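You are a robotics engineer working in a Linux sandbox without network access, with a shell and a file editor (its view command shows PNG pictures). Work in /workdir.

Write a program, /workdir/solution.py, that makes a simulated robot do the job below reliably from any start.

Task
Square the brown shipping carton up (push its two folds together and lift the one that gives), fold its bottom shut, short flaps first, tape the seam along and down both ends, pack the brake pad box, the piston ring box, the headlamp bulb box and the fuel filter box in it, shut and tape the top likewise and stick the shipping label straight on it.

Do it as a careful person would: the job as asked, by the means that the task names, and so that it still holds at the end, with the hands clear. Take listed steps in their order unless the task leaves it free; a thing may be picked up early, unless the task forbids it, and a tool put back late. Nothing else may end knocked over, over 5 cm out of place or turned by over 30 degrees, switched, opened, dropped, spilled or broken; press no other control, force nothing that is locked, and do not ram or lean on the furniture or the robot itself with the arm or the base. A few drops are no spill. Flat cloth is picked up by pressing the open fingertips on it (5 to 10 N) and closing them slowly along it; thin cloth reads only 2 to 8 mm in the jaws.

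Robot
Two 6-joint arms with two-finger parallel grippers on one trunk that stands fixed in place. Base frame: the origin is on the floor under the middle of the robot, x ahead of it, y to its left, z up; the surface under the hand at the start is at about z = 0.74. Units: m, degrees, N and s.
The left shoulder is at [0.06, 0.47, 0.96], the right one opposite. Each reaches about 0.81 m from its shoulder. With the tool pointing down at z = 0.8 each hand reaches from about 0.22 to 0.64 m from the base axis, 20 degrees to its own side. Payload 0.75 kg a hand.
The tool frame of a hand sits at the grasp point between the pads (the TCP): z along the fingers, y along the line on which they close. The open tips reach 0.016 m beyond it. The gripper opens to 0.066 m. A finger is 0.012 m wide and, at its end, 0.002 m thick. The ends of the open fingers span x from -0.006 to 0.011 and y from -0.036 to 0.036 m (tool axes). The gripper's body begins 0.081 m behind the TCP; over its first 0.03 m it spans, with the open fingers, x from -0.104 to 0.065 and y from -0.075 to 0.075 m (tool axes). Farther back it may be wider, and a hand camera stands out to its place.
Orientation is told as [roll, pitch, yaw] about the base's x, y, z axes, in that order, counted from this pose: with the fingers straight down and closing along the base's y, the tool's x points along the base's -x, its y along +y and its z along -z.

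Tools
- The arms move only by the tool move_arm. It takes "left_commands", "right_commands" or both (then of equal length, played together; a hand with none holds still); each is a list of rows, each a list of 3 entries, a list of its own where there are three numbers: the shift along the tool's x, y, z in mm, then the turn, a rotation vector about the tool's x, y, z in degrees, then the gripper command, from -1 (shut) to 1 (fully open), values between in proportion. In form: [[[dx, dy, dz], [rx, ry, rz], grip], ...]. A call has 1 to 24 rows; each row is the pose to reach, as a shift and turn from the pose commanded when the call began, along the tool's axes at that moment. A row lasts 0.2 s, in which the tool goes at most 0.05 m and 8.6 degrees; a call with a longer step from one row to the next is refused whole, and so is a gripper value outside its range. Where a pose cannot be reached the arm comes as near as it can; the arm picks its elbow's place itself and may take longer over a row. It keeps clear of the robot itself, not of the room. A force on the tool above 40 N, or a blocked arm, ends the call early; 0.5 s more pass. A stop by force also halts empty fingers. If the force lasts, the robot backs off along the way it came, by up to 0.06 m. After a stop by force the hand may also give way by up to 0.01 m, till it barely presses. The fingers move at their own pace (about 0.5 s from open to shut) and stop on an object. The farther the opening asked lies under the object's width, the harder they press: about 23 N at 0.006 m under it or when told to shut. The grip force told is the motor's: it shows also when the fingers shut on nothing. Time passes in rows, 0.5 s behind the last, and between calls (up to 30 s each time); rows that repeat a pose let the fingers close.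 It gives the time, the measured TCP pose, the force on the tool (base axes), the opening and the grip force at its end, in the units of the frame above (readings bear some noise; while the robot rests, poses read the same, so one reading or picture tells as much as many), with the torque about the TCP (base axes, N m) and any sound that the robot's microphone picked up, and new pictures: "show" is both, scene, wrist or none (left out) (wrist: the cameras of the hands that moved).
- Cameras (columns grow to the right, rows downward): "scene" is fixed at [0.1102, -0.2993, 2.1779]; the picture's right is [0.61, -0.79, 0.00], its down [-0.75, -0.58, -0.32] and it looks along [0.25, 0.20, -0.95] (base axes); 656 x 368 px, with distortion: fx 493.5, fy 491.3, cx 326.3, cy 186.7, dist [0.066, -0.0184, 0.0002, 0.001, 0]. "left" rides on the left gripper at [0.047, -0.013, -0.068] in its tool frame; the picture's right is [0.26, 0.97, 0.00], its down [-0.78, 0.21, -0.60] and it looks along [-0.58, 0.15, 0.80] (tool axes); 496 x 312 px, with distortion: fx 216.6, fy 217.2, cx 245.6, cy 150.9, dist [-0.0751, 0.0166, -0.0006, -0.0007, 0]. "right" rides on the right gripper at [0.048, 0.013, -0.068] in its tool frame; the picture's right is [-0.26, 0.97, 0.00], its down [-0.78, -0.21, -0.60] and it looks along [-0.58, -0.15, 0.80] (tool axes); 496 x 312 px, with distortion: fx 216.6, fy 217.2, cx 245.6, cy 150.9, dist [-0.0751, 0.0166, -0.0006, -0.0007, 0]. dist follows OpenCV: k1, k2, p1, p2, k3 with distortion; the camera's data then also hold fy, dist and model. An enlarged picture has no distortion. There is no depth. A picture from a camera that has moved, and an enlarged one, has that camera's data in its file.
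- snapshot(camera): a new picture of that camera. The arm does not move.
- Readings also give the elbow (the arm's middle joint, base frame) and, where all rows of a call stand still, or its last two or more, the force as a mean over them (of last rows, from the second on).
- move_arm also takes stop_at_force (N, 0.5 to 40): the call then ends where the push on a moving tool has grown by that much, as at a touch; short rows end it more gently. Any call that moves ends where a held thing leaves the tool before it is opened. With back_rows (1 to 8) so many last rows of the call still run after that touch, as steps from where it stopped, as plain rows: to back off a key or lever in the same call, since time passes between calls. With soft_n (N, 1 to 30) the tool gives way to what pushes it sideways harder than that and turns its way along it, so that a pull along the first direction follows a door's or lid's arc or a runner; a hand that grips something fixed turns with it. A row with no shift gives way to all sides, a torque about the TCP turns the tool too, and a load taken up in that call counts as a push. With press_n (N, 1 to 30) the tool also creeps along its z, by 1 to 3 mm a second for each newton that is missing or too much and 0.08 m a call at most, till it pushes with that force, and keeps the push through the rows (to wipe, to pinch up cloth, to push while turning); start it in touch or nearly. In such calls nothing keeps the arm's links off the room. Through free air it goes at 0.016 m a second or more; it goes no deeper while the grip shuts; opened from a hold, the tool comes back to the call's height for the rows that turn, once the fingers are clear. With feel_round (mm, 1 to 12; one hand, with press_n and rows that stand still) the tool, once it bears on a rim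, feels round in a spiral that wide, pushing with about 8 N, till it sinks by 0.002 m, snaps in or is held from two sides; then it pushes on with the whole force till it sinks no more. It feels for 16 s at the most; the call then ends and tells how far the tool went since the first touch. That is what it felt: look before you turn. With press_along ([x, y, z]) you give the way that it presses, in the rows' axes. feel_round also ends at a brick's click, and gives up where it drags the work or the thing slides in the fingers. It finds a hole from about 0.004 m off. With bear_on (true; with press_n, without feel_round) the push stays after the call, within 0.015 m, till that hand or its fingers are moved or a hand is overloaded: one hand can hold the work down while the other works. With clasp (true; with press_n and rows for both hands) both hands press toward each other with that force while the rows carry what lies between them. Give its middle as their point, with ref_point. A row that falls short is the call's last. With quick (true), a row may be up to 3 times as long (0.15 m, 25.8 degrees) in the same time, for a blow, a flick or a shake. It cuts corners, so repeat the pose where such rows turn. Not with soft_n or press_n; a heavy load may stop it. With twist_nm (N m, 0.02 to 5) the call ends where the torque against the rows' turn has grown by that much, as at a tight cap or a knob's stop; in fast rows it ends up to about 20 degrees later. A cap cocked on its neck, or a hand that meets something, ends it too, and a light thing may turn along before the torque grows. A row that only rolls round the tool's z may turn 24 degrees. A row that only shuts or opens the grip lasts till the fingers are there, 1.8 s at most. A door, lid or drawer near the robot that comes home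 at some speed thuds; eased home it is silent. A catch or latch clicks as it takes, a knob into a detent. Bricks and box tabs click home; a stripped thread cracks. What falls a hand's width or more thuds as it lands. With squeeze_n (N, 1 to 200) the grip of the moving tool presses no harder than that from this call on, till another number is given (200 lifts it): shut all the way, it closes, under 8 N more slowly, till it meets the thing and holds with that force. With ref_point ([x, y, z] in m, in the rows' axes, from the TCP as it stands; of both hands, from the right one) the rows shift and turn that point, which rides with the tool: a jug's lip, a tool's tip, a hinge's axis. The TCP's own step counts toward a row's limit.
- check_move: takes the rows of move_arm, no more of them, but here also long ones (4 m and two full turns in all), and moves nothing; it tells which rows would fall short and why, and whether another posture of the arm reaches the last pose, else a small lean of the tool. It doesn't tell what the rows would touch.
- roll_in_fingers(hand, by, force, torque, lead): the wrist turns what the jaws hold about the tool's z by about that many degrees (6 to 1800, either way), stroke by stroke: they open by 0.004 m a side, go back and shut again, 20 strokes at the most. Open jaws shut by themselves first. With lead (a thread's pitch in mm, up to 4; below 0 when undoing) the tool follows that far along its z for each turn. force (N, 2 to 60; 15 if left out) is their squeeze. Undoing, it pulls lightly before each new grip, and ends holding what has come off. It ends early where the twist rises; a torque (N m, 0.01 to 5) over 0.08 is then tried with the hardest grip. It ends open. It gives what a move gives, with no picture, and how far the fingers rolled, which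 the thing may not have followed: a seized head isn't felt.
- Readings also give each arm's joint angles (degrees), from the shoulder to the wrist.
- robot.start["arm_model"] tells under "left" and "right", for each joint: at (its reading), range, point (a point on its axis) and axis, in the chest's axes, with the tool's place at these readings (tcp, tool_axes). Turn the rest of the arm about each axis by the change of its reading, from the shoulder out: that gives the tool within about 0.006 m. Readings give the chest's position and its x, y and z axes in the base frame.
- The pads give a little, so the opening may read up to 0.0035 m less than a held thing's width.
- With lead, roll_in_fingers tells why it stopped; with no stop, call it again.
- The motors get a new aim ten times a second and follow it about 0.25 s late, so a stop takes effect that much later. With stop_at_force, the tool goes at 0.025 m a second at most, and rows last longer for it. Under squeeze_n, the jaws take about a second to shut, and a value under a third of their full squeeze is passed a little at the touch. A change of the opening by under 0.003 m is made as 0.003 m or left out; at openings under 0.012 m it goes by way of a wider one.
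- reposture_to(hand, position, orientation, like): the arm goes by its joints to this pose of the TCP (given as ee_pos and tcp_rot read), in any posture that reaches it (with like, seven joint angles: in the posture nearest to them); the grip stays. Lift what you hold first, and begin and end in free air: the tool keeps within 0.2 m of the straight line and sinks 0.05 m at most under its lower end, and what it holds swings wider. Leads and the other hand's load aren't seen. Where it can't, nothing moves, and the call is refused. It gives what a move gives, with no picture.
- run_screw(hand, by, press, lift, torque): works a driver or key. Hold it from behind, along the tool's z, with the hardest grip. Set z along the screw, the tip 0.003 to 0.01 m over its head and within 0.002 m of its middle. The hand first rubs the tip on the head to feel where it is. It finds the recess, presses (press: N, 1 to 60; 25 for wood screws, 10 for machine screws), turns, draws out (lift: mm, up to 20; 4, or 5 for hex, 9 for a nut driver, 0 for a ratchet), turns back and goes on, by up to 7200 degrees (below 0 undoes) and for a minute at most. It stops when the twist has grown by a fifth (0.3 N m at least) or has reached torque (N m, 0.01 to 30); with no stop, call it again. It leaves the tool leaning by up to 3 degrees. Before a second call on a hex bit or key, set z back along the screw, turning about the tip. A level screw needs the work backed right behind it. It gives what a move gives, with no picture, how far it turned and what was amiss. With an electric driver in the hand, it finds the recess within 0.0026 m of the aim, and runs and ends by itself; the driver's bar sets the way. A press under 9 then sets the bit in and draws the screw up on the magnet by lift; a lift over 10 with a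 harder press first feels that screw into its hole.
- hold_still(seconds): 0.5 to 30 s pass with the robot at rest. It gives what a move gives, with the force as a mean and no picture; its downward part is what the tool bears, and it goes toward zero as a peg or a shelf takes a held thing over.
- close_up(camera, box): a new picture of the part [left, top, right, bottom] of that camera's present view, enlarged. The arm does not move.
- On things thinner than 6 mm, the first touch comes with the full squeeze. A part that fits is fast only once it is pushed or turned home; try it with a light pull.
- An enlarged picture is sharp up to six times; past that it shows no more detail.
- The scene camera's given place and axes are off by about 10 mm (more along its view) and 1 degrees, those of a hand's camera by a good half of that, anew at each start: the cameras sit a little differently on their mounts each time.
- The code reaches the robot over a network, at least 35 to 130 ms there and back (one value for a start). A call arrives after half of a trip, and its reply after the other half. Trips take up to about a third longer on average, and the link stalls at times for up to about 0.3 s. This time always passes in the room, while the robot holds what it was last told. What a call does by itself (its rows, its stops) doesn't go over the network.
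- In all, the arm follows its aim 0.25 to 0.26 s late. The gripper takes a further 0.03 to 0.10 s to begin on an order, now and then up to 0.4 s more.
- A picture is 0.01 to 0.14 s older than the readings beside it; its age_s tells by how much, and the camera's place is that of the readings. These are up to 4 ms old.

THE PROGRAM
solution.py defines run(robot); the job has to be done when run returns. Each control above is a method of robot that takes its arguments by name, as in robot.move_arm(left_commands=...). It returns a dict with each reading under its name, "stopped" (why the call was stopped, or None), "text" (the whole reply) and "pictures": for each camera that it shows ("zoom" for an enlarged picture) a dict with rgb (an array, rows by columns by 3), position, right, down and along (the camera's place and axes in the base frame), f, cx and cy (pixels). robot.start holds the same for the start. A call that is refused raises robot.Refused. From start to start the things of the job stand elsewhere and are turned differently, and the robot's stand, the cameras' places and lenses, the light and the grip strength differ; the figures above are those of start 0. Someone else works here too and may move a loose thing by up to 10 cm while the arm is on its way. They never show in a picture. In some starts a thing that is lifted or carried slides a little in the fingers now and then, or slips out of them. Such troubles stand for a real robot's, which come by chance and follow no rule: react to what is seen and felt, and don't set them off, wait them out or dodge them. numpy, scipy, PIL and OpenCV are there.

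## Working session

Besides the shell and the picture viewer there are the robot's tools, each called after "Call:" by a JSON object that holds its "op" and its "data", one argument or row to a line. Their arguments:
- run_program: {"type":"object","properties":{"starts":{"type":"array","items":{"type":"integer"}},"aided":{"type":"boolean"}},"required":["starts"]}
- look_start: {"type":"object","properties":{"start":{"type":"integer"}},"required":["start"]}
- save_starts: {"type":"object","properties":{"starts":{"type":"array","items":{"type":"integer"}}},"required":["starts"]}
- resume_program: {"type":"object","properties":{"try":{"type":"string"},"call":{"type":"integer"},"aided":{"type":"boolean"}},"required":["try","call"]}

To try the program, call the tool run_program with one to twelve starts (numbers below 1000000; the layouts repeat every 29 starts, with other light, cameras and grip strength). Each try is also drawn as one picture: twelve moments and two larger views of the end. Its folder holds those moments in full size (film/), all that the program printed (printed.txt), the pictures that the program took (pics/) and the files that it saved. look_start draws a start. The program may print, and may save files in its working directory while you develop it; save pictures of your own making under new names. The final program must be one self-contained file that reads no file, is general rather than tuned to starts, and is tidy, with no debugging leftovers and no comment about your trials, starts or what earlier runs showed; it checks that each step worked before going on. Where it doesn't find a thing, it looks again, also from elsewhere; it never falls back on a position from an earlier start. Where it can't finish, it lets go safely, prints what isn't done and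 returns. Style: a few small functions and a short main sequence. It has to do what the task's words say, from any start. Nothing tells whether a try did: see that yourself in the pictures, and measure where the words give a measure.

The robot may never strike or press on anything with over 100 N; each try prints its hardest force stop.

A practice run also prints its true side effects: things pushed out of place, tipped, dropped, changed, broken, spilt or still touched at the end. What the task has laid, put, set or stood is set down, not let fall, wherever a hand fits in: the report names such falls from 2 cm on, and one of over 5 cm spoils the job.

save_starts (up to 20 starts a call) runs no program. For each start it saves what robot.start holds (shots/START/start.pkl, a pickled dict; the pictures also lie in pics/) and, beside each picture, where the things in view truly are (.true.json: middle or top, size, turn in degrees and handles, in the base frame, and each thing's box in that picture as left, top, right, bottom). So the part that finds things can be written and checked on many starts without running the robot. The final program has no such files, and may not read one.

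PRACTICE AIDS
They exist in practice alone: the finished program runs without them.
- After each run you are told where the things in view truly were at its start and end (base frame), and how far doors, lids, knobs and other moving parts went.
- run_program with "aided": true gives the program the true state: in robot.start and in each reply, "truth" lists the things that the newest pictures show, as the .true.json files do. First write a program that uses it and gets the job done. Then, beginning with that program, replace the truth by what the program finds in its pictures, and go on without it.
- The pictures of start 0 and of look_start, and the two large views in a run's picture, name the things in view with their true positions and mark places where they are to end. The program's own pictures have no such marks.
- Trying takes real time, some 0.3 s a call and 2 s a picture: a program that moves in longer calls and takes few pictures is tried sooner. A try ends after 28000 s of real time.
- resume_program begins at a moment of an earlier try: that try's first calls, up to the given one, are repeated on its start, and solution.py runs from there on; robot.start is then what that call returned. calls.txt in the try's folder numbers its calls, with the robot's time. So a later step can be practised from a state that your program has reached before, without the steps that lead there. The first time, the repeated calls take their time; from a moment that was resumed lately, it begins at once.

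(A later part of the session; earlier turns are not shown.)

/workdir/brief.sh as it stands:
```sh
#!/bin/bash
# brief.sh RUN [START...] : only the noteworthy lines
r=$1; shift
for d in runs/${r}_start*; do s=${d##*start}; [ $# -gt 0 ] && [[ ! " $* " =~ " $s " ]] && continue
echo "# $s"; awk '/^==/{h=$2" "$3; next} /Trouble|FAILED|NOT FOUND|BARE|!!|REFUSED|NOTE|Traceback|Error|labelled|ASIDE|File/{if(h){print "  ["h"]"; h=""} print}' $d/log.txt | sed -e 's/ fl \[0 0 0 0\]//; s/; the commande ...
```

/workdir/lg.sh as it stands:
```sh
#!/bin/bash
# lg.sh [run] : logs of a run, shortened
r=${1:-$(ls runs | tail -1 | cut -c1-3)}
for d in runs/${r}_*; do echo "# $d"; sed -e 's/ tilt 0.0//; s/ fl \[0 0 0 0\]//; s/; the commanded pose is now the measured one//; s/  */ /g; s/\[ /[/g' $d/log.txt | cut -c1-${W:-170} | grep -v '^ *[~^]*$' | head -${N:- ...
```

Call:
{"op": "run_program", "data": {
  "starts": [168,171,1002,154,159],
  "aided": true
}}

```text
start 168: the program ran to its end; ended at 417 s after 191 calls; force stops 0; side effects: none; picture: runs/176_start168/film.png
truly, at the start (base frame, m): brake pad box middle [0.351, -0.218, 0.764], turned -3.0 degrees; brown shipping carton inside top [0.329, 0.138, 0.828], turned -69.0 degrees; piston ring box middle [0.352, -0.318, 0.76], turned 4.0 degrees; headlamp bulb box middle [0.501, -0.215, 0.769], turned 2.0 degrees; fuel filter box middle [0.502, -0.315, 0.768], turned -1.0 degrees; shipping label middle [0.493, 0.557, 0.824], turned -90.0 degrees; brown shipping carton left wall middle [0.359, 0.187, 0.749], turned to 2.0 degrees (shut 90.0, open 0.0); brown shipping carton back bottom flap middle [0.344, -0.038, 0.752], turned to 0.0 degrees (shut 90.0, open 0.0); brown shipping carton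 left top flap middle [0.443, 0.218, 0.749], turned to 0.0 degrees (shut 90.0, open 0.0); brown shipping carton left bottom flap middle [0.275, 0.155, 0.749], turned to 0.0 degrees (shut 90.0, open 0.0); brown shipping carton front top flap middle [0.459, 0.187, 0.742], turned to 0.0 degrees (shut 90.0, open 0.0); brown shipping carton front bottom flap middle [0.283, 0.12, 0.742], turned to 0.0 degrees (shut 90.0, open 0.0); brown shipping carton back wall middle [0.431, -0.005, 0.752], turned to 178.0 degrees (shut 90.0, open 0.0); brown shipping carton back top flap middle [0.519, 0.028, 0.752], turned to 0.0 degrees (shut 90.0, open 0.0); red tape gun middle [0.433, 0.41, 0.778], turned 0.0 degrees; spares board middle [0.436, -0.266, 0.75], turned -89.0 degrees
truly, at the end (base frame, m): brown shipping carton middle [0.322, 0.145, 0.876], turned -128.0 degrees; brake pad box middle [0.351, -0.218, 0.764], turned -3.0 degrees; brown shipping carton inside top [0.391, 0.091, 0.921], turned -128.0 degrees; piston ring box middle [0.352, -0.318, 0.76], turned 4.0 degrees; headlamp bulb box middle [0.501, -0.215, 0.769], turned 2.0 degrees; fuel filter box middle [0.502, -0.315, 0.768], turned -1.0 degrees; shipping label middle [0.493, 0.557, 0.824], turned -90.0 degrees; brown shipping carton front bottom flap middle [0.323, 0.144, 0.97], turned to 1.0 degrees (shut 90.0, open 0.0); brown shipping carton left bottom flap middle [0.45, 0.171, 0.966], turned to 0.1 degrees (shut 90.0, open 0.0); brown shipping carton left wall middle [0.45, 0.171, 0.876], turned to 74.3 degrees (shut 90.0, open 0.0); brown shipping carton front top flap middle [0.323, 0.144, 0.783], turned to 0.7 degrees (shut 90.0, open 0.0); brown shipping carton left top flap middle [0.45, 0.171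, 0.787], turned to 0.1 degrees (shut 90.0, open 0.0); red tape gun middle [0.433, 0.41, 0.778], turned 0.0 degrees; tape board middle [0.434, 0.475, 0.75], turned -90.0 degrees; brown shipping carton back bottom flap middle [0.427, 0.005, 0.97], turned to -1.4 degrees (shut 90.0, open 0.0); brown shipping carton back wall middle [0.426, 0.005, 0.876], turned to 105.7 degrees (shut 90.0, open 0.0)
truly, parts that move: brown shipping carton left wall turns from 90 (shut) to 0 (open) degrees: 2 at the start, 2 to 135 on the way, 74.3 at the end; brown shipping carton back bottom flap turns from 90 (shut) to 0 (open) degrees: 0 at the start, -1.5 to 0.3 on the way, -1.4 at the end; brown shipping carton left top flap turns from 90 (shut) to 0 (open) degrees: 0 at the start, 0 to 0.1 on the way, 0.1 at the end; brown shipping carton left bottom flap turns from 90 (shut) to 0 (open) degrees: 0 at the start, 0 to 0.1 on the way, 0.1 at the end; brown shipping carton front top flap turns from 90 (shut) to 0 (open) degrees: 0 at the start, 0 to 0.7 on the way, 0.7 at the end; brown shipping carton front bottom flap turns from 90 (shut) to 0 (open) degrees: 0 at the start, 0 to 1 on the way, 1 at the end; brown shipping carton back wall turns from 90 (shut) to 0 (open) degrees: 178 at the start, 45 to 178 on the way, 105.7 at the end; brown shipping carton back top flap turns from 90 (shut) to 0 (open) degrees: 0 at the start, 0 to 0.4 on the way, 0.4 at the end

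start 171: the program ran to its end; ended at 350 s after 160 calls; force stops 1, the hardest at 43 N; side effects: none; picture: runs/176_start171/film.png
truly, at the start (base frame, m): brown shipping carton middle [0.43, -0.038, 0.742], turned -71.0 degrees; brake pad box middle [0.357, -0.495, 0.764], turned 25.0 degrees; brown shipping carton inside top [0.388, -0.053, 0.828], turned -71.0 degrees; piston ring box middle [0.406, -0.582, 0.76], turned 32.0 degrees; headlamp bulb box middle [0.488, -0.422, 0.769], turned 30.0 degrees; fuel filter box middle [0.537, -0.509, 0.768], turned 27.0 degrees; shipping label middle [0.492, 0.415, 0.824], turned -85.0 degrees; brown shipping carton left bottom flap middle [0.334, -0.034, 0.749], turned to 0.0 degrees (shut 90.0, open 0.0); brown shipping carton left wall middle [0.419, -0.005, 0.749], turned to 2.0 degrees (shut 90.0, open 0.0); brown shipping carton front bottom flap middle [0.342, -0.068, 0.742], turned to 0.0 degrees (shut 90.0, open 0.0); brown shipping carton left top flap middle [0.504, 0.024, 0.749], turned to 0.0 degrees (shut 90.0, open 0.0); brown shipping carton front top flap middle [0.519, -0.008, 0.742], turned to 0.0 degrees (shut 90.0, open 0.0); brown shipping carton back bottom flap middle [0.396, -0.229, 0.752], turned to 0.0 degrees (shut 90.0, open 0.0); red tape gun middle [0.444, 0.263, 0.778], turned 5.0 degrees; brown shipping carton back wall middle [0.485, -0.199, 0.752], turned to 178.0 degrees (shut 90.0, open 0.0); brown shipping carton back top flap middle [0.574, -0.169, 0.752], turned to 0.0 degrees (shut 90.0, open 0.0)
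truly, at the end (base frame, m): brown shipping carton middle [0.304, 0.086, 0.876], turned -134.0 degrees; brake pad box middle [0.357, -0.495, 0.764], turned 25.0 degrees; brown shipping carton inside top [0.366, 0.026, 0.921], turned -134.0 degrees; piston ring box middle [0.406, -0.582, 0.76], turned 32.0 degrees; headlamp bulb box middle [0.488, -0.422, 0.769], turned 30.0 degrees; fuel filter box middle [0.537, -0.509, 0.768], turned 27.0 degrees; shipping label middle [0.492, 0.415, 0.824], turned -85.0 degrees; brown shipping carton back bottom flap middle [0.394, -0.063, 0.97], turned to -1.4 degrees (shut 90.0, open 0.0); brown shipping carton right bottom flap middle [0.264, -0.075, 0.966], turned to 0.5 degrees (shut 90.0, open 0.0); brown shipping carton back wall middle [0.394, -0.062, 0.876], turned to 105.1 degrees (shut 90.0, open 0.0); brown shipping carton front bottom flap middle [0.304, 0.086, 0.97], turned to 0.1 degrees (shut 90.0, open 0.0); brown shipping carton right wall middle [0.264, -0.075, 0.876], turned to 74.9 degrees (shut 90.0, open 0.0); brown shipping carton left bottom flap middle [0.434, 0.099, 0.966], turned to 0.0 degrees (shut 90.0, open 0.0); brown shipping carton back top flap middle [0.393, -0.062, 0.783], turned to 0.4 degrees (shut 90.0, open 0.0); brown shipping carton right top flap middle [0.264, -0.075, 0.787], turned to -0.0 degrees (shut 90.0, open 0.0); brown shipping carton left wall middle [0.434, 0.099, 0.876], turned to 74.9 degrees (shut 90.0, open 0.0)
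truly, parts that move: brown shipping carton left bottom flap turns from 90 (shut) to 0 (open) degrees: 0 at the start, 0 to 0 on the way, 0 at the end; brown shipping carton left wall turns from 90 (shut) to 0 (open) degrees: 2 at the start, 2 to 135 on the way, 74.9 at the end; brown shipping carton front bottom flap turns from 90 (shut) to 0 (open) degrees: 0 at the start, 0 to 0.1 on the way, 0.1 at the end; brown shipping carton left top flap turns from 90 (shut) to 0 (open) degrees: 0 at the start, 0 to 0.1 on the way, 0.1 at the end; brown shipping carton front top flap turns from 90 (shut) to 0 (open) degrees: 0 at the start, 0 to 1.7 on the way, 1.5 at the end; brown shipping carton back bottom flap turns from 90 (shut) to 0 (open) degrees: 0 at the start, -1.7 to 0.1 on the way, -1.4 at the end; brown shipping carton back wall turns from 90 (shut) to 0 (open) degrees: 178 at the start, 45 to 178 on the way, 105.1 at the end; brown shipping carton back top flap turns from 90 (shut) to 0 (open) degrees: 0 at the start, 0 to 0.4 on the way, 0.4 at the end

start 1002: the program ran to its end; ended at 316 s after 137 calls; force stops 0; side effects: none; picture: runs/176_start1002/film.png
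truly, at the start (base frame, m): brake pad box middle [0.452, -0.417, 0.764], turned 99.0 degrees; brown shipping carton inside top [0.327, 0.12, 0.828], turned -79.0 degrees; piston ring box middle [0.549, -0.394, 0.76], turned 106.0 degrees; headlamp bulb box middle [0.417, -0.271, 0.769], turned 104.0 degrees; fuel filter box middle [0.515, -0.248, 0.768], turned 101.0 degrees; shipping label middle [0.514, 0.558, 0.824], turned -86.0 degrees; brown shipping carton back bottom flap middle [0.311, -0.056, 0.752], turned to 0.0 degrees (shut 90.0, open 0.0); brown shipping carton back wall middle [0.403, -0.039, 0.752], turned to 178.0 degrees (shut 90.0, open 0.0); brown shipping carton left bottom flap middle [0.276, 0.146, 0.749], turned to 0.0 degrees (shut 90.0, open 0.0); brown shipping carton left wall middle [0.364, 0.163, 0.749], turned to 2.0 degrees (shut 90.0, open 0.0); spares board middle [0.481, -0.322, 0.75], turned 13.0 degrees; brown shipping carton front bottom flap middle [0.279, 0.11, 0.742], turned to 0.0 degrees (shut 90.0, open 0.0); brown shipping carton left top flap middle [0.453, 0.179, 0.749], turned to 0.0 degrees (shut 90.0, open 0.0); brown shipping carton back top flap middle [0.495, -0.021, 0.752], turned to 0.0 degrees (shut 90.0, open 0.0); brown shipping carton front top flap middle [0.463, 0.146, 0.742], turned to 0.0 degrees (shut 90.0, open 0.0); red tape gun middle [0.462, 0.407, 0.778], turned 4.0 degrees
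truly, at the end (base frame, m): brown shipping carton middle [0.321, 0.131, 0.876], turned -127.0 degrees; brake pad box middle [0.452, -0.417, 0.764], turned 99.0 degrees; brown shipping carton inside top [0.39, 0.078, 0.921], turned -127.0 degrees; piston ring box middle [0.549, -0.394, 0.76], turned 106.0 degrees; headlamp bulb box middle [0.417, -0.271, 0.769], turned 104.0 degrees; fuel filter box middle [0.515, -0.248, 0.768], turned 101.0 degrees; shipping label middle [0.514, 0.558, 0.824], turned -86.0 degrees; brown shipping carton front bottom flap middle [0.321, 0.131, 0.97], turned to 0.2 degrees (shut 90.0, open 0.0); brown shipping carton left bottom flap middle [0.448, 0.158, 0.966], turned to 0.0 degrees (shut 90.0, open 0.0); brown shipping carton back bottom flap middle [0.427, -0.007, 0.97], turned to -1.5 degrees (shut 90.0, open 0.0); brown shipping carton right bottom flap middle [0.298, -0.035, 0.966], turned to -1.4 degrees (shut 90.0, open 0.0); brown shipping carton left wall middle [0.448, 0.158, 0.876], turned to 74.4 degrees (shut 90.0, open 0.0); brown shipping carton back wall middle [0.427, -0.007, 0.876], turned to 105.6 degrees (shut 90.0, open 0.0); brown shipping carton right wall middle [0.299, -0.035, 0.876], turned to 74.4 degrees (shut 90.0, open 0.0); brown shipping carton front top flap middle [0.321, 0.131, 0.783], turned to 0.6 degrees (shut 90.0, open 0.0); brown shipping carton left top flap middle [0.448, 0.158, 0.787], turned to 0.0 degrees (shut 90.0, open 0.0)
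truly, parts that move: brown shipping carton back bottom flap turns from 90 (shut) to 0 (open) degrees: 0 at the start, -1.8 to 0 on the way, -1.5 at the end; brown shipping carton back wall turns from 90 (shut) to 0 (open) degrees: 178 at the start, 45 to 178 on the way, 105.6 at the end; brown shipping carton left bottom flap turns from 90 (shut) to 0 (open) degrees: 0 at the start, 0 to 0 on the way, 0 at the end; brown shipping carton left wall turns from 90 (shut) to 0 (open) degrees: 2 at the start, 2 to 135 on the way, 74.4 at the end; brown shipping carton front bottom flap turns from 90 (shut) to 0 (open) degrees: 0 at the start, 0 to 0.2 on the way, 0.2 at the end; brown shipping carton left top flap turns from 90 (shut) to 0 (open) degrees: 0 at the start, 0 to 0 on the way, 0 at the end; brown shipping carton back top flap turns from 90 (shut) to 0 (open) degrees: 0 at the start, 0 to 0 on the way, 0 at the end; brown shipping carton front top flap turns from 90 (shut) to 0 (open) degrees: 0 at the start, 0 to 0.6 on the way, 0.6 at the end

start 154: the program ran to its end; ended at 352 s after 157 calls; force stops 1, the hardest at 42 N; side effects: none; picture: runs/176_start154/film.png
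truly, at the start (base frame, m): brake pad box middle [0.636, -0.421, 0.764], turned -156.0 degrees; brown shipping carton inside top [0.391, 0.052, 0.828], turned -78.0 degrees; piston ring box middle [0.589, -0.333, 0.76], turned -149.0 degrees; headlamp bulb box middle [0.504, -0.493, 0.769], turned -151.0 degrees; fuel filter box middle [0.457, -0.405, 0.768], turned -154.0 degrees; shipping label middle [0.526, 0.463, 0.824], turned -93.0 degrees; brown shipping carton right bottom flap middle [0.389, -0.158, 0.745], turned to -0.0 degrees (shut 90.0, open 0.0); brown shipping carton back bottom flap middle [0.378, -0.124, 0.752], turned to 0.0 degrees (shut 90.0, open 0.0); brown shipping carton left bottom flap middle [0.339, 0.077, 0.749], turned to 0.0 degrees (shut 90.0, open 0.0); brown shipping carton front bottom flap middle [0.343, 0.042, 0.742], turned to 0.0 degrees (shut 90.0, open 0.0); brown shipping carton right wall middle [0.477, -0.139, 0.745], turned to 2.0 degrees (shut 90.0, open 0.0); brown shipping carton back wall middle [0.47, -0.105, 0.752], turned to 178.0 degrees (shut 90.0, open 0.0); spares board middle [0.538, -0.418, 0.75], turned 118.0 degrees; brown shipping carton left wall middle [0.427, 0.096, 0.749], turned to 2.0 degrees (shut 90.0, open 0.0); brown shipping carton right top flap middle [0.565, -0.12, 0.745], turned to -0.0 degrees (shut 90.0, open 0.0); brown shipping carton back top flap middle [0.562, -0.085, 0.752], turned to 0.0 degrees (shut 90.0, open 0.0)
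truly, at the end (base frame, m): brown shipping carton middle [0.32, 0.129, 0.876], turned -127.0 degrees; brake pad box middle [0.636, -0.421, 0.764], turned -156.0 degrees; brown shipping carton inside top [0.389, 0.077, 0.921], turned -127.0 degrees; piston ring box middle [0.589, -0.333, 0.76], turned -149.0 degrees; headlamp bulb box middle [0.504, -0.493, 0.769], turned -151.0 degrees; fuel filter box middle [0.457, -0.405, 0.768], turned -154.0 degrees; shipping label middle [0.526, 0.463, 0.824], turned -93.0 degrees; brown shipping carton front bottom flap middle [0.321, 0.129, 0.97], turned to 1.1 degrees (shut 90.0, open 0.0); brown shipping carton left bottom flap middle [0.447, 0.158, 0.966], turned to 0.0 degrees (shut 90.0, open 0.0); brown shipping carton left wall middle [0.447, 0.158, 0.876], turned to 74.6 degrees (shut 90.0, open 0.0); brown shipping carton right bottom flap middle [0.3, -0.036, 0.966], turned to -0.2 degrees (shut 90.0, open 0.0); brown shipping carton back bottom flap middle [0.428, -0.008, 0.97], turned to -1.5 degrees (shut 90.0, open 0.0); brown shipping carton front top flap middle [0.321, 0.128, 0.783], turned to 1.3 degrees (shut 90.0, open 0.0); brown shipping carton left top flap middle [0.447, 0.158, 0.787], turned to 0.0 degrees (shut 90.0, open 0.0); brown shipping carton back wall middle [0.427, -0.007, 0.876], turned to 105.4 degrees (shut 90.0, open 0.0); brown shipping carton right wall middle [0.3, -0.036, 0.876], turned to 74.6 degrees (shut 90.0, open 0.0)
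truly, parts that move: brown shipping carton right bottom flap turns from 90 (shut) to 0 (open) degrees: -0 at the start, -5.9 to 0.6 on the way, -0.2 at the end; brown shipping carton back bottom flap turns from 90 (shut) to 0 (open) degrees: 0 at the start, -1.6 to 0.1 on the way, -1.5 at the end; brown shipping carton left bottom flap turns from 90 (shut) to 0 (open) degrees: 0 at the start, 0 to 0 on the way, 0 at the end; brown shipping carton front bottom flap turns from 90 (shut) to 0 (open) degrees: 0 at the start, 0 to 1.2 on the way, 1.1 at the end; brown shipping carton right wall turns from 90 (shut) to 0 (open) degrees: 2 at the start, 2 to 135 on the way, 74.6 at the end; brown shipping carton back wall turns from 90 (shut) to 0 (open) degrees: 178 at the start, 45 to 178 on the way, 105.4 at the end; brown shipping carton left wall turns from 90 (shut) to 0 (open) degrees: 2 at the start, 2 to 135 on the way, 74.6 at the end; brown shipping carton right top flap turns from 90 (shut) to 0 (open) degrees: -0 at the start, -0 to -0 on the way, -0 at the end

start 159: the program ran to its end; ended at 289 s after 122 calls; force stops 0; side effects: none; picture: runs/176_start159/film.png
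truly, at the start (base frame, m): brake pad box middle [0.339, -0.423, 0.764], turned 15.0 degrees; brown shipping carton inside top [0.361, -0.004, 0.828], turned -77.0 degrees; piston ring box middle [0.37, -0.517, 0.76], turned 22.0 degrees; headlamp bulb box middle [0.481, -0.375, 0.769], turned 19.0 degrees; fuel filter box middle [0.513, -0.47, 0.768], turned 17.0 degrees; shipping label middle [0.51, 0.419, 0.824], turned -87.0 degrees; spares board middle [0.435, -0.443, 0.75], turned -71.0 degrees; brown shipping carton right bottom flap middle [0.364, -0.214, 0.745], turned to -0.0 degrees (shut 90.0, open 0.0); brown shipping carton back bottom flap middle [0.352, -0.181, 0.752], turned to 0.0 degrees (shut 90.0, open 0.0); brown shipping carton left bottom flap middle [0.309, 0.019, 0.749], turned to 0.0 degrees (shut 90.0, open 0.0); brown shipping carton front bottom flap middle [0.313, -0.016, 0.742], turned to 0.0 degrees (shut 90.0, open 0.0); brown shipping carton back wall middle [0.444, -0.159, 0.752], turned to 178.0 degrees (shut 90.0, open 0.0); brown shipping carton left wall middle [0.396, 0.04, 0.749], turned to 2.0 degrees (shut 90.0, open 0.0); brown shipping carton back top flap middle [0.535, -0.138, 0.752], turned to 0.0 degrees (shut 90.0, open 0.0); brown shipping carton left top flap middle [0.484, 0.061, 0.749], turned to 0.0 degrees (shut 90.0, open 0.0); brown shipping carton front top flap middle [0.496, 0.028, 0.742], turned to 0.0 degrees (shut 90.0, open 0.0)
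truly, at the end (base frame, m): brown shipping carton middle [0.299, 0.087, 0.876], turned -134.0 degrees; brake pad box middle [0.339, -0.423, 0.764], turned 15.0 degrees; brown shipping carton inside top [0.362, 0.027, 0.921], turned -134.0 degrees; piston ring box middle [0.37, -0.517, 0.76], turned 22.0 degrees; headlamp bulb box middle [0.481, -0.375, 0.769], turned 19.0 degrees; fuel filter box middle [0.513, -0.47, 0.768], turned 17.0 degrees; shipping label middle [0.51, 0.419, 0.824], turned -87.0 degrees; brown shipping carton front bottom flap middle [0.3, 0.087, 0.97], turned to 0.5 degrees (shut 90.0, open 0.0); brown shipping carton left bottom flap middle [0.431, 0.101, 0.966], turned to -0.0 degrees (shut 90.0, open 0.0); brown shipping carton right bottom flap middle [0.26, -0.073, 0.966], turned to -1.0 degrees (shut 90.0, open 0.0); brown shipping carton left wall middle [0.431, 0.101, 0.876], turned to 76.2 degrees (shut 90.0, open 0.0); brown shipping carton back bottom flap middle [0.393, -0.06, 0.97], turned to -1.5 degrees (shut 90.0, open 0.0); brown shipping carton right wall middle [0.261, -0.073, 0.876], turned to 76.2 degrees (shut 90.0, open 0.0); brown shipping carton front top flap middle [0.3, 0.087, 0.783], turned to 1.1 degrees (shut 90.0, open 0.0); brown shipping carton back wall middle [0.392, -0.059, 0.876], turned to 103.8 degrees (shut 90.0, open 0.0); brown shipping carton left top flap middle [0.431, 0.101, 0.787], turned to 0.0 degrees (shut 90.0, open 0.0)
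truly, parts that move: brown shipping carton right bottom flap turns from 90 (shut) to 0 (open) degrees: -0 at the start, -6.2 to 0.6 on the way, -1 at the end; brown shipping carton back bottom flap turns from 90 (shut) to 0 (open) degrees: 0 at the start, -1.9 to 0 on the way, -1.5 at the end; brown shipping carton left bottom flap turns from 90 (shut) to 0 (open) degrees: 0 at the start, 0 to 0 on the way, -0 at the end; brown shipping carton front bottom flap turns from 90 (shut) to 0 (open) degrees: 0 at the start, 0 to 0.5 on the way, 0.5 at the end; brown shipping carton back wall turns from 90 (shut) to 0 (open) degrees: 178 at the start, 45 to 178 on the way, 103.8 at the end; brown shipping carton left wall turns from 90 (shut) to 0 (open) degrees: 2 at the start, 2 to 135 on the way, 76.2 at the end; brown shipping carton back top flap turns from 90 (shut) to 0 (open) degrees: 0 at the start, 0 to 0.9 on the way, 0.9 at the end; brown shipping carton left top flap turns from 90 (shut) to 0 (open) degrees: 0 at the start, 0 to 0 on the way, 0 at the end
```

```bash
cd /workdir && ./brief.sh 176; N=60 W=200 ./lg.sh 176 | head -130
```

```text
# 1002
# 154
 [1 square_up]
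 NOTE 101 stopped in row 1 (right hand): the arm was blocked (hand on something outside)
T: square the carton up: stopped in row 1 (right hand): the arm was blocked (hand on something outside)
 NOTE 117 stopped in row 5 (left hand): the force on the tool passed its limit at 42 N (the readings are from after the stop)
# 159
# 168
 [1 square_up]
T: square the carton up: the folds did not give
T: square the carton up: the folds did not give
T: square the carton up: the folds did not give
# 171
 [1 square_up]
 NOTE 93 stopped in row 1 (right hand): the arm was blocked (hand on something outside)
T: square the carton up: stopped in row 1 (right hand): the arm was blocked (hand on something outside)
 NOTE 120 stopped in row 5 (left hand): the force on the tool passed its limit at 43 N (the readings are from after the stop)
# runs/176_start1002
== 0 survey 0 t=0
 4 (0.382,0.026) az 102 sh 2 lying m 30 [-6. -19. 1.]
 touch l 11.5 F16
 touch r 5.5 F6
 73 tape gun [372 392] 4 m 31 err [2 8 0] 1
 75 spares board [483 -315] 104 m 34 err [2 7 -1] 1
 offsets [-0.3 -0. 0. -0.8 0.6 -3.3] [-1.3 -0.4 -0.2 5.4 -0.7 0.6]
== 1 square_up 75 t=188
 77 (0.389,0.049) az 100 sh 2 lying m 37 
 touch l 14.4 F7
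 85 (0.380,0.069) az 100 sh 2 lying m 37 gauge [2. 4. 0.]
 touch l 3.9 F2 r 3.6 F6
 111 (0.399,0.009) az 99 sh 89 lying m 63 
 wrist (0.396,0.009) az 98 sh 90 lying fl [1 0 0 0] 
== 2 stand_up 116 t=275
 137 (0.376,0.067) az 53 sh 74 fl [0 0 -1 -1] m 44 
== end call 137 t 310.6
# runs/176_start154
== 0 survey 0 t=0
 3 (0.446,-0.031) az 102 sh 2 lying m 24 [-6. -9. -1.]
 touch l 10.6 F11
 touch r 8.8 F10
 75 tape gun [370 311] -2 m 21 err [7 3 0] 1
 76 spares board [548 -410] 28 m 26 err [10 8 -1] 0
 offsets [1.1 -0.1 0.2 -3.6 -2. -3.7] [0.1 -0.2 0.2 0.8 -2.8 1. ]
== 1 square_up 76 t=192
 78 (0.460,-0.020) az 101 sh 2 lying m 32 gauge [7. 2. -0.]
 touch l 14.7 F11
 86 (0.428,-0.046) az 107 sh 2 lying m 30 
 touch l 1.7 F5 r 1.3 F6
 NOTE 101 stopped in row 1 (right hand): the arm was blocked (hand on something outside)
Trouble in trying to square the carton up: stopped in row 1 (right hand): the arm was blocked (hand on something outside)
 108 (0.433,-0.038) az 107 sh 2 lying m 30 
 touch l 0.9 F20 r 0.9 F20
 NOTE 117 stopped in row 5 (left hand): the force on the tool passed its limit at 42 N (the readings are from after the stop)
 132 (0.435,-0.009) az 107 sh 90 lying fl [0 0 0 1] m 62 
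 wrist (0.435,-0.011) az 107 sh 90 lying fl [1 0 -1 1] 
== 2 stand_up 137 t=311
 157 (0.380,0.066) az 53 sh 75 fl [0 0 -2 0] m 51 
== end call 157 t 347.5
# runs/176_start159
== 0 survey 0 t=0
 3 (0.415,-0.099) az 103 sh 2 lying m 28 [-9. -22. -0.]
 touch l 10.1 F12
 touch r 8.7 F11
 70 tape gun [364 248] 3 m 23 err [2 -1 0] 0
 72 spares board [433 -440] 18 m 31 err [-2 3 -1] -1
 offsets [1.5 -0. -0. -3.2 -0.8 2.5] [-0.8 -0.4 0.2 2.1 0.8 1.6]
== 1 square_up 72 t=183
 74 (0.426,-0.080) az 101 sh 2 lying m 34 
 touch l 0.8 F5 r 2.6 F5
 98 (0.435,-0.071) az 99 sh 91 lying fl [2 -1 9 0] m 51 
 wrist (0.437,-0.069) az 98 sh 89 lying fl [2 -1 3 0] 
== 2 stand_up 103 t=251
 122 (0.346,0.015) az 46 sh 76 fl [-2 -2 -3 1] m 42 gauge [0. 1. -0.]
== end call 122 t 284.3
# runs/176_start168
== 0 survey 0 t=0
 4 (0.378,0.046) az 110 sh 2 lying m 28 
 touch l 9.8 F6
 touch r 11.2 F13
 72 tape gun [345 387] 0 m 29 err [6 -5 0] 0
 74 spares board [436 -270] 0 m 30 err [0 -4 -1] -1
 offsets [1.5 0. -0.1 -1. -2.3 -0.1] [-0.4 -0.1 0.3 -1.6 1.7 -0.4]
== 1 square_up 74 t=187
 76 (0.403,0.067) az 109 sh 2 lying m 36 
 touch l 4.3 F2 r 1.3 F8
Trouble in trying to square the carton up: the folds did not give
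 97 (0.407,0.075) az 109 sh 2 lying m 35 gauge [2. -6. -1.]
 touch l 4.7 F2 r 2.0 F9
Trouble in trying to square the carton up: the folds did not give
 117 (0.411,0.082) az 109 sh 2 lying m 35 
 touch l 13.6 F9
 125 (0.410,0.067) az 109 sh 2 lying m 35 
 touch l 3.6 F3 r 1.8 F7
Trouble in trying to square the carton up: the folds did not give
 145 (0.414,0.076) az 109 sh 2 lying m 35 
 touch l 3.5 F3 r 1.2 F10
 168 (0.443,0.018) az 106 sh 90 lying fl [0 3 -5 1] m 35 
 wrist (0.442,0.016) az 105 sh 90 lying fl [0 3 -1 1] 
== 2 stand_up 173 t=380
 191 (0.376,0.070) az 51 sh 75 fl [4 -1 -3 2] m 48 
== end call 191 t 412.7
# runs/176_start171
== 0 survey 0 t=0
 4 (0.440,-0.121) az 108 sh 2 lying m 27 
 touch l 10.2 F11
 touch r 10.5 F13
 66 tape gun [347 237] 5 m 30 err [-5 -1 0] 0
 68 spares board [451 -495] 29 m 29 err [-5 2 -1] 0
 offsets [0.6 -0.2 0.2 -1.2 1.2 2.5] [0.2 -0.3 0.5 -0.9 1.5 -1.3]
== 1 square_up 68 t=170
 70 (0.454,-0.122) az 106 sh 2 lying m 39 
 touch l 16.0 F12
 78 (0.437,-0.118) az 106 sh 2 lying m 38 
 touch l 2.0 F7 r 1.2 F5
 NOTE 93 stopped in row 1 (right hand): the arm was blocked (hand on something outside)
Trouble in trying to square the carton up: stopped in row 1 (right hand): the arm was blocked (hand on something outside)
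 102 (0.440,-0.110) az 106 sh 2 lying m 40 gauge [-6. -2. 0.]
 touch l 15.4 F19
 touch l 1.7 F24 r 0.9 F20
 NOTE 120 stopped in row 5 (left hand): the force on the tool passed its limit at 43 N (the readings are from after the stop)
 136 (0.438,-0.082) az 108 sh 90 lying fl [1 0 -3 1] m 40 
 wrist (0.439,-0.083) az 108 sh 90 lying fl [1 0 0 1] 
== 2 stand_up 141 t=311
 160 (0.344,0.010) az 46 sh 74 fl [3 -1 -3 -2] m 46 
== end call 160 t 345.4
```

```bash
cd /workdir && cat src/dev.py
```

```text
# ================================================================ development shim (not in the final program)
import sys, pickle, base64, builtins, traceback, time
from PIL import Image
np.set_printoptions(precision=3, suppress=True, linewidth=220)
TRUTH, FRESH, DEV = {}, {}, dict(n=0, step='', shots=0)
def log(*a):
    with open('log.txt', 'a') as f: builtins.print(*a, file=f)
print = log

class Spy:
    """Wraps the robot: counts calls, keeps the truth, saves pictures."""
    def __init__(s, robot):
        s.robot, s.start, s.Refused = robot, dict(robot.start), robot.Refused; s.note(robot.start)
        if 'STATE' in globals(): s.start = {**s.hold_still(seconds=.5), 'pictures': {c: s.snapshot(camera=c)['pictures'][c] for c in (LEFT, RIGHT, SCENE)}}
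    def note(s, r):
        if 'left_ee_pos' in r: DEV['last'] = {k: v for k, v in r.items() if k != 'pictures'}
        if r.get('truth') and r.get('pictures'):
            FRESH.clear(); FRESH.update({t['name'].replace('brown shipping carton ', ''): t for t in r['truth']}); TRUTH.update(FRESH)
        return r
    def __getattr__(s, name):
        def f(**k):
            DEV['n'] += 1
            try: r = s.note(getattr(s.robot, name)(**k))
            except s.Refused as e: log('   REFUSED', DEV['n'], name, str(e)[:300]); raise
            extra = [l for l in r.get('text', '').split('\n') if not l.startswith(('left_', 'right_', 'chest', 'time_s', 'stops so', 'left joints allow', 'right joints allow')) and l.strip()]
            if extra and name not in ('snapshot', 'close_up') and not all(l.startswith('heard') for l in extra): log('   NOTE', DEV['n'], ' | '.join(extra)[:300])
            return r
        return f

def native():
    """Carton from the truth: frame (x to left wall, y to back wall, z to top), shear, flap angles."""
    s = TRUTH['left wall']['now']
    for k in ('back wall', 'right wall', 'left wall'):
        if k in FRESH: s = 180 - FRESH[k]['now'] if k == 'back wall' else FRESH[k]['now']
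    e = vec(-np.cos(np.radians(s)), np.sin(np.radians(s)), 0); o = vec(e[1], -e[0], 0)
    mid = {'left': .12 * X + .002 * o, 'right': -.12 * X - .002 * o, 'back': .085 * e + .002 * Y, 'front': -.085 * e - .002 * Y}
    A, B = [], []
    for src in (FRESH, TRUTH):
        for w, p in mid.items():
            if w + ' wall' in src: A.append(p); B.append(src[w + ' wall']['centre'])
            for end, sg in (('top', 1), ('bottom', -1)):
                if f'{w} {end} flap' in src: A.append(p + sg * Z * (.047 if w in ('left', 'right') else .051)); B.append(src[f'{w} {end} flap']['pivot'])
        if len(A) >= 3 and np.linalg.svd(np.array(A) - np.mean(A, 0))[1][1] > .02: break
    A, B = np.array(A), np.array(B); DEV['stale'] = src is TRUTH
    R = Rotation.align_vectors(B - B.mean(0), A - A.mean(0))[0].as_matrix()
    return pose(B.mean(0) - R @ A.mean(0), R), s

def true_carton(based, guess=None):
    N, s = native(); end = 'top' if based else 'bottom'
    lying = abs(N[2, 2]) < .7
    up = N[:3, 2] * (1 if based else -1)
    if not lying and up[2] < 0: end = 'bottom' if based else 'top'; up = -up
    sx = 1 if N[:3, 0] @ heading(60) > 0 else -1
    x = N[:3, 0] * sx; sy = 1 if np.cross(up, x) @ N[:3, 1] > 0 else -1
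    names = ('right', 'left')[::sx] + ('front', 'back')[::sy]
    fl = tuple(TRUTH.get(f'{w} {end} flap', {}).get('now', 0) for w in names)
    DEV['flaps seen'] = np.array([f'{w} {end} flap' in FRESH for w in names])
    if guess is not None and not lying: fl = tuple(f if f'{w} {end} flap' in FRESH else g for f, g, w in zip(fl, guess.flaps, names))
    DEV['tilt'] = round(np.degrees(np.arcsin(abs(N[2, 2])) if lying else np.arccos(min(1, abs(N[2, 2])))), 1); DEV['z'] = N[2, 3].round(3)
    return Carton(N[0, 3], N[1, 3], azimuth(x), s if sx * sy < 0 else 180 - s, lying, based and end == 'top', fl)

def true_gun(y=Y):
    if 'red tape gun' not in TRUTH:
        t = TRUTH['shipping label']; L = pose(vec(*t['centre'][:2], .778), turn(Z, t['yaw'] + 90)); return L @ pose(vec(-.155, -.164, 0) - GUN_HANDLE)
    t = TRUTH['red tape gun']; h = np.array(t['handles'][0]); d = unit(np.array(t['centre']) - h)
    z = unit(np.cross(d, y)); R = np.column_stack([d, np.cross(z, d), z]) @ turn(Z, -10.25)
    return pose(h - R @ GUN_HANDLE, R)

def show(c): return f'({c.x:.3f},{c.y:.3f}) az {c.az:.0f} sh {c.shear:.0f}{" lying" * bool(c.lying)}{" based" * bool(c.based)}' + (f' tilt {DEV.get("tilt")} z {DEV.get("z")}' if DEV.get('tilt', 0) > .5 else '') + (f' fl {np.round(c.flaps).astype(int)}' if max(abs(f - 90) for f in c.flaps) > 1.5 else '')

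def inside_text(c):
    out = []
    for k in GOODS:
        if k in TRUTH and c.based:
            p = at(inv(c.frame), TRUTH[k]['centre'])
            if abs(p[0]) < .15 and abs(p[1]) < .12: out.append(f'{k.split()[-2]}{"" if k in FRESH else "?"} {(p * 1000).round().astype(int)} y{wrapped(TRUTH[k]["yaw"] - c.az, 180):.0f}' + (f' t{TRUTH[k]["tilt"]}' if TRUTH[k]['tilt'] else ''))
    return ' '.join(out)

def changed(t):
    t = t.replace('?', '').replace('-0', '0'); same = t == DEV.get('inside'); DEV['inside'] = t; return '' if same else t

def keep(view, tag):
    DEV['view'] = view
    if SAVE: pickle.dump(dict(rgb=view.rgb.astype(np.uint8), view={k: view.__dict__[k] for k in ('focal', 'centre', 'frame', 'covered')}, truth=dict(TRUTH), fresh=dict(FRESH),
                              carton=DEV['job'].carton and vars(DEV['job'].carton), hands={h: DEV['job'].arms.pose(h) for h in SIDE}), open(f'{DEV["n"]:04d}_{DEV["step"]}_{tag}.pkl', 'wb'))
    return view
_scene, _wrist = Sight.scene, Sight.wrist
Sight.scene = lambda s, *a: keep(_scene(s, *a), 'scene')
Sight.wrist = lambda s, hand: keep(_wrist(s, hand), hand)
def refresh():
    if TRUTH: DEV['job'].arms.robot.snapshot(camera='scene')
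    return bool(TRUTH)
def mm(v): return (np.array(v) * 1000).round().astype(int)
def versus(c):
    if not refresh(): return ''
    t = true_carton(c.based, c); e = vec(1000 * (c.x - t.x), 1000 * (c.y - t.y), wrapped(c.az - t.az, 180), c.shear - t.shear, *np.subtract(c.flaps, t.flaps) * DEV['flaps seen'] * (not t.lying))
    if DEV['stale']: return ''
    if DEV['step'] == 'survey': return '' if 'looked' in DEV else str(e[:3].round())
    if 'gauge' not in DEV and (not c.lying or c.shear == FLAT): DEV['gauge'] = e[:2]; return f'gauge {e[:3].round()}'
    if c.lying != t.lying or c.based != t.based or DEV['tilt'] > 4 or (abs(e - np.r_[DEV.get('gauge', e[:2]), [0] * 6]) > (7, 7, 3, 7, 12, 12, 12, 12)).any(): return '!! TRUE ' + show(t)
    return ''
_first = first_found
def first_found(what, least, fits):
    ms = []
    def each():
        for f, m in fits: ms.append(round(m)); yield f, m
    try: f = _first(what, least, each())
    except Trouble: log(' ', DEV['n'], what, 'NOT FOUND', ms); raise
    if what == 'carton':
        DEV['tilt'] = 0; text = show(f); v = versus(f)
        key = vec(300 * f.x, 300 * f.y, f.az / 2, f.shear / 4, *np.divide(f.flaps, 5))
        if '!!' in v or 'gauge' in v or len(ms) > 1 or abs(key - DEV.get('looked', 999)).max() > 1.5: log(' ', DEV['n'], text, 'm', *ms, v); DEV['looked'] = key
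    else:
        t = TRUTH and (true_gun() if what == 'tape gun' else true_label() if what == 'label' else what in TRUTH and pose(TRUTH[what]['centre'], turn(Z, TRUTH[what]['yaw'] + 90 * (what == 'spares board'))))
        o = GUN_HANDLE * (what == 'tape gun')
        if DEV['step'] == 'survey' or len(ms) > 1 or norm(at(f, o) - DEV.get(what, 9)) > .008 or not isinstance(t, np.ndarray) or norm((at(f, o) - at(t, o))[:2] - DEV.get('gauge', 0) / 1000) > .006: log(' ', DEV['n'], what, mm(at(f, o))[:2], f'{azimuth(f[:3, 0]):.0f} m', *ms, *(['err', mm(at(f, o) - at(t, o)), round(wrapped(azimuth(f[:3, 0]) - azimuth(t[:3, 0]), 180))] if isinstance(t, np.ndarray) else []))
        DEV[what] = at(f, o)
    return f
def true_label(): t = TRUTH['shipping label']; return pose(t['centre'], turn(Z, t['yaw'] + 90))
_touch = Arms.touch
def touch(s, frames):
    r = _touch(s, frames); log('   touch', *(f'{h[0]} {1000 * (z - TABLE):.1f} F{np.round(s.reading[h + "_ft_force"][2]):.0f}' for h, z in r.items())); return r
Arms.touch = touch
_pushing = Arms.pushing
def pushing(s, hand, frame, force):
    r = _pushing(s, hand, frame, force); g = apart(r, within_reach(hand, frame, s.tool[hand]))[0]
    if g > .062 and DEV['step'] != 'square_up' and g > DEV.get('give', 0) + .003: DEV['give'] = g; log('   NOTE give', DEV['step'], hand, round(1000 * g))
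    return r
Arms.pushing = pushing
_is_square = is_square
def is_square(job):
    r = _is_square(job)
    if job.carton.shear > 12: DEV['tilt'] = 0; log('   wrist', show(job.carton), versus(job.carton))
    return r
_take_hold = take_hold
def take_hold(job, *a):
    e = ''
    if refresh() and 'red tape gun' in FRESH:
        H = job.arms.pose(LEFT); T = true_gun(-H[:3, 1]); e = mm(T[:3, :3].T @ ((H @ inv(GUN_HELD) - T)[:3, 3] - (*DEV.get('gauge', vec(0, 0)) / 1000, 0)))
    aside, force = _take_hold(job, *a); DEV['held'] = DEV.get('held', '') + f' {e}{"" if abs(aside @ job.carton.frame[:3, 1] - job.lane) < .001 else " ASIDE%+d" % (1000 * aside @ job.carton.frame[:3, 1])} f{force}'
    return aside, force
_lay = lay_tape
def lay_tape(job):
    DEV['held'] = ''
    try: _lay(job)
    finally: log('   held', DEV['held'])
_sealed, _shows = is_sealed, shows_tape
def shows_tape(spots, *views): DEV['tape'].append(np.round([100 * max(v.contrast(p) for v in views) for p in spots]).astype(int)); return _shows(spots, *views)
def is_sealed(job):
    DEV['tape'] = []; r = _sealed(job)
    if DEV['tape']: log('   tape' if r else '   BARE tape', *DEV['tape'])
    return r
_labelled = is_labelled
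def is_labelled(job):
    r = _labelled(job)
    if refresh(): log('   labelled', r, label_extra(job.arms, true_carton(True)))
    return r
def named(f):
    def g(job, *a):
        before, DEV['step'] = DEV['step'], f.__name__
        try: return f(job, *a)
        finally: DEV['step'] = before
    return g
shut_and_hold, take_gun, lay_tape, put_gun_back, is_sealed, take_label = map(named, (shut_and_hold, take_gun, lay_tape, put_gun_back, is_sealed, take_label))
def see(job, tag, size=.2, up=.06):
    if 'DRY' not in globals(): Image.fromarray(_scene(job.sight, job.carton.level[:3, 3] + up * Z, size).rgb.astype(np.uint8)).save(f'{DEV["n"]:04d}_{DEV["step"]}_{tag}.png')

def probe(arms, tag=''):
    job = DEV['job']
    if 'DRY' in globals(): return
    arms.robot.snapshot(camera='scene'); c = true_carton(job.carton.based); S = inv(c.level); r = arms.reading
    hands = [f'{h[0].upper()} {(at(S, arms.pose(h)[:3, 3]) * 1000).round().astype(int)} F{(S[:3, :3] @ r[h + "_ft_force"]).round().astype(int)} g{arms.opening(h) * 1000:.0f} T{1000 * arms.trail(h):.0f}/{1000 * (arms.aim[h] - arms.read_pose(h))[2, 3]:.0f}' for h in SIDE]
    now = show(c); same = now == DEV.get('shown'); DEV['shown'] = now
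    hands = [t for h, t in zip(SIDE, hands) if DEV.get(h) is None or norm(DEV[h] - arms.pose(h)[:3, 3]) > .002]; DEV.update({h: arms.pose(h)[:3, 3] for h in SIDE})
    if DEV['step'] == 'lay_tape': hands = []
    log(' ', DEV['n'], tag, *hands, '' if same else now, changed(inside_text(c)) if DEV['step'] == 'pack' else '', *([DEV['extra'](arms, c)] if DEV.get('extra') else []))

def gun_extra(arms, c):
    if arms.opening(LEFT) > .05 or arms.opening(LEFT) < .01 or 'red tape gun' not in FRESH: return ''
    G = inv(c.frame) @ true_gun(-arms.pose(LEFT)[:3, 1]); x = G[:3, 0]; H = inv(true_gun(-arms.pose(LEFT)[:3, 1])) @ arms.pose(LEFT)
    h = ' '.join(l[7:] for l in arms.reading['text'].splitlines() if l.startswith('heard'))
    E = at(inv(c.frame) @ arms.pose(LEFT), arms.tool[LEFT])
    return f'GUN {(G[:3, 3] * 1000).round().astype(int)} est {(E * 1000).round().astype(int)} lean {np.degrees(np.arctan2(-x[0], -x[2])):.0f} side {np.degrees(np.arcsin(-x[1])):.0f} piv {np.degrees(np.arctan2(H[0, 2], -H[2, 2])):.0f} tw {np.degrees(np.arcsin(H[1, 2])):.0f} F{(c.frame[:3, :3].T @ arms.reading["left_ft_force"]).round().astype(int)} d{(arms.aimed_joints(LEFT) - arms.joints(LEFT)).round().astype(int)} {h}'
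def label_extra(arms, c):
    l = FRESH.get('shipping label')
    return l and f"LABEL {(at(inv(c.frame), l['centre']) * 1000).round().astype(int)} yaw {wrapped(l['yaw'] + 90 - c.az, 180):.0f} tilt {l['tilt']}"
DEV['extra'] = lambda arms, c: (label_extra if 'label' in DEV['step'] else gun_extra)(arms, c)

_play = Arms.play
def play(s, rows, **o):
    if DEV['step'] not in VERBOSE or 'DRY' in globals(): return _play(s, rows, **o)
    n = len(next(iter(rows.values())))
    for k in range(0, n, CHUNK):
        try: _play(s, {h: f[k:k + CHUNK] for h, f in rows.items()}, **o)
        finally:
            if not DEV.get('quiet'): probe(s)
Arms.play = play
_reach = Arms.reach
def reach(s, *a, **k):
    DEV['quiet'] = True
    try: _reach(s, *a, **k)
    finally: DEV['quiet'] = False
    if DEV['step'] in VERBOSE: probe(s, 'reached')
Arms.reach = reach
_swing = Arms.swing
def swing(s, *a, **k):
    DEV['quiet'] = True
    try: _swing(s, *a, **k)
    finally: DEV['quiet'] = False
Arms.swing = swing

def run(robot):
    robot = Spy(robot); job = DEV['job'] = Job(robot); first = 0
    if 'STATE' in globals():
        st = min(pickle.loads(base64.b64decode(STATE)), key=lambda s: sum(norm(s['q'][h] - s['arms']['offsets'][h] - job.arms.joints(h)) for h in SIDE)); first = st['k']; DEV['n'] += st['n']; globals()['LAST'] = st['last']
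        job.__dict__.update(st['job']); job.arms.__dict__.update(st['arms']); TRUTH.update({**st['truth'], **TRUTH})
        if job.carton: job.carton = Carton(**job.carton); job.expect()
        job.bare = []; job.sight.__dict__.update(st['sight']); st['gauge'] is None or DEV.update(gauge=st['gauge'])
    for k, step in list(enumerate([s for _, s in STEPS] + [None]))[first:]:
        j = {a: b for a, b in job.__dict__.items() if a not in ('arms', 'sight', 'bare')}
        if job.carton: j['carton'] = dict(job.carton.__dict__)
        with open('state.pkl', 'ab') as f: pickle.dump(dict(k=k, n=DEV['n'], gauge=DEV.get('gauge'), job=j, truth=dict(TRUTH), q={h: job.arms.joints(h) for h in SIDE}, arms={a: b for a, b in job.arms.__dict__.items() if a not in ('robot', 'reading')}, sight={a: b for a, b in job.sight.__dict__.items() if a not in ('robot', 'arms', 'whole')}), f)
        if step is None or k > LAST: break
        DEV['step'] = step.__name__; log(f'== {k} {step.__name__} {DEV["n"]} t={job.arms.reading["time_s"]:.0f}')
        try: step(job)
        except Exception: log(traceback.format_exc()[-400:] if not isinstance(sys.exc_info()[1], Trouble) else f'FAILED {sys.exc_info()[1]}'); break
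        if step is pack and refresh(): log('  ', inside_text(true_carton(True)))
        if k == 0: log('   offsets', *(job.arms.offsets[h].round(1) for h in SIDE))
    log('== end call', DEV['n'], 't', job.arms.reading['time_s'])
```

```bash
cd /workdir && ./b.py
```

```text
(no output)
```

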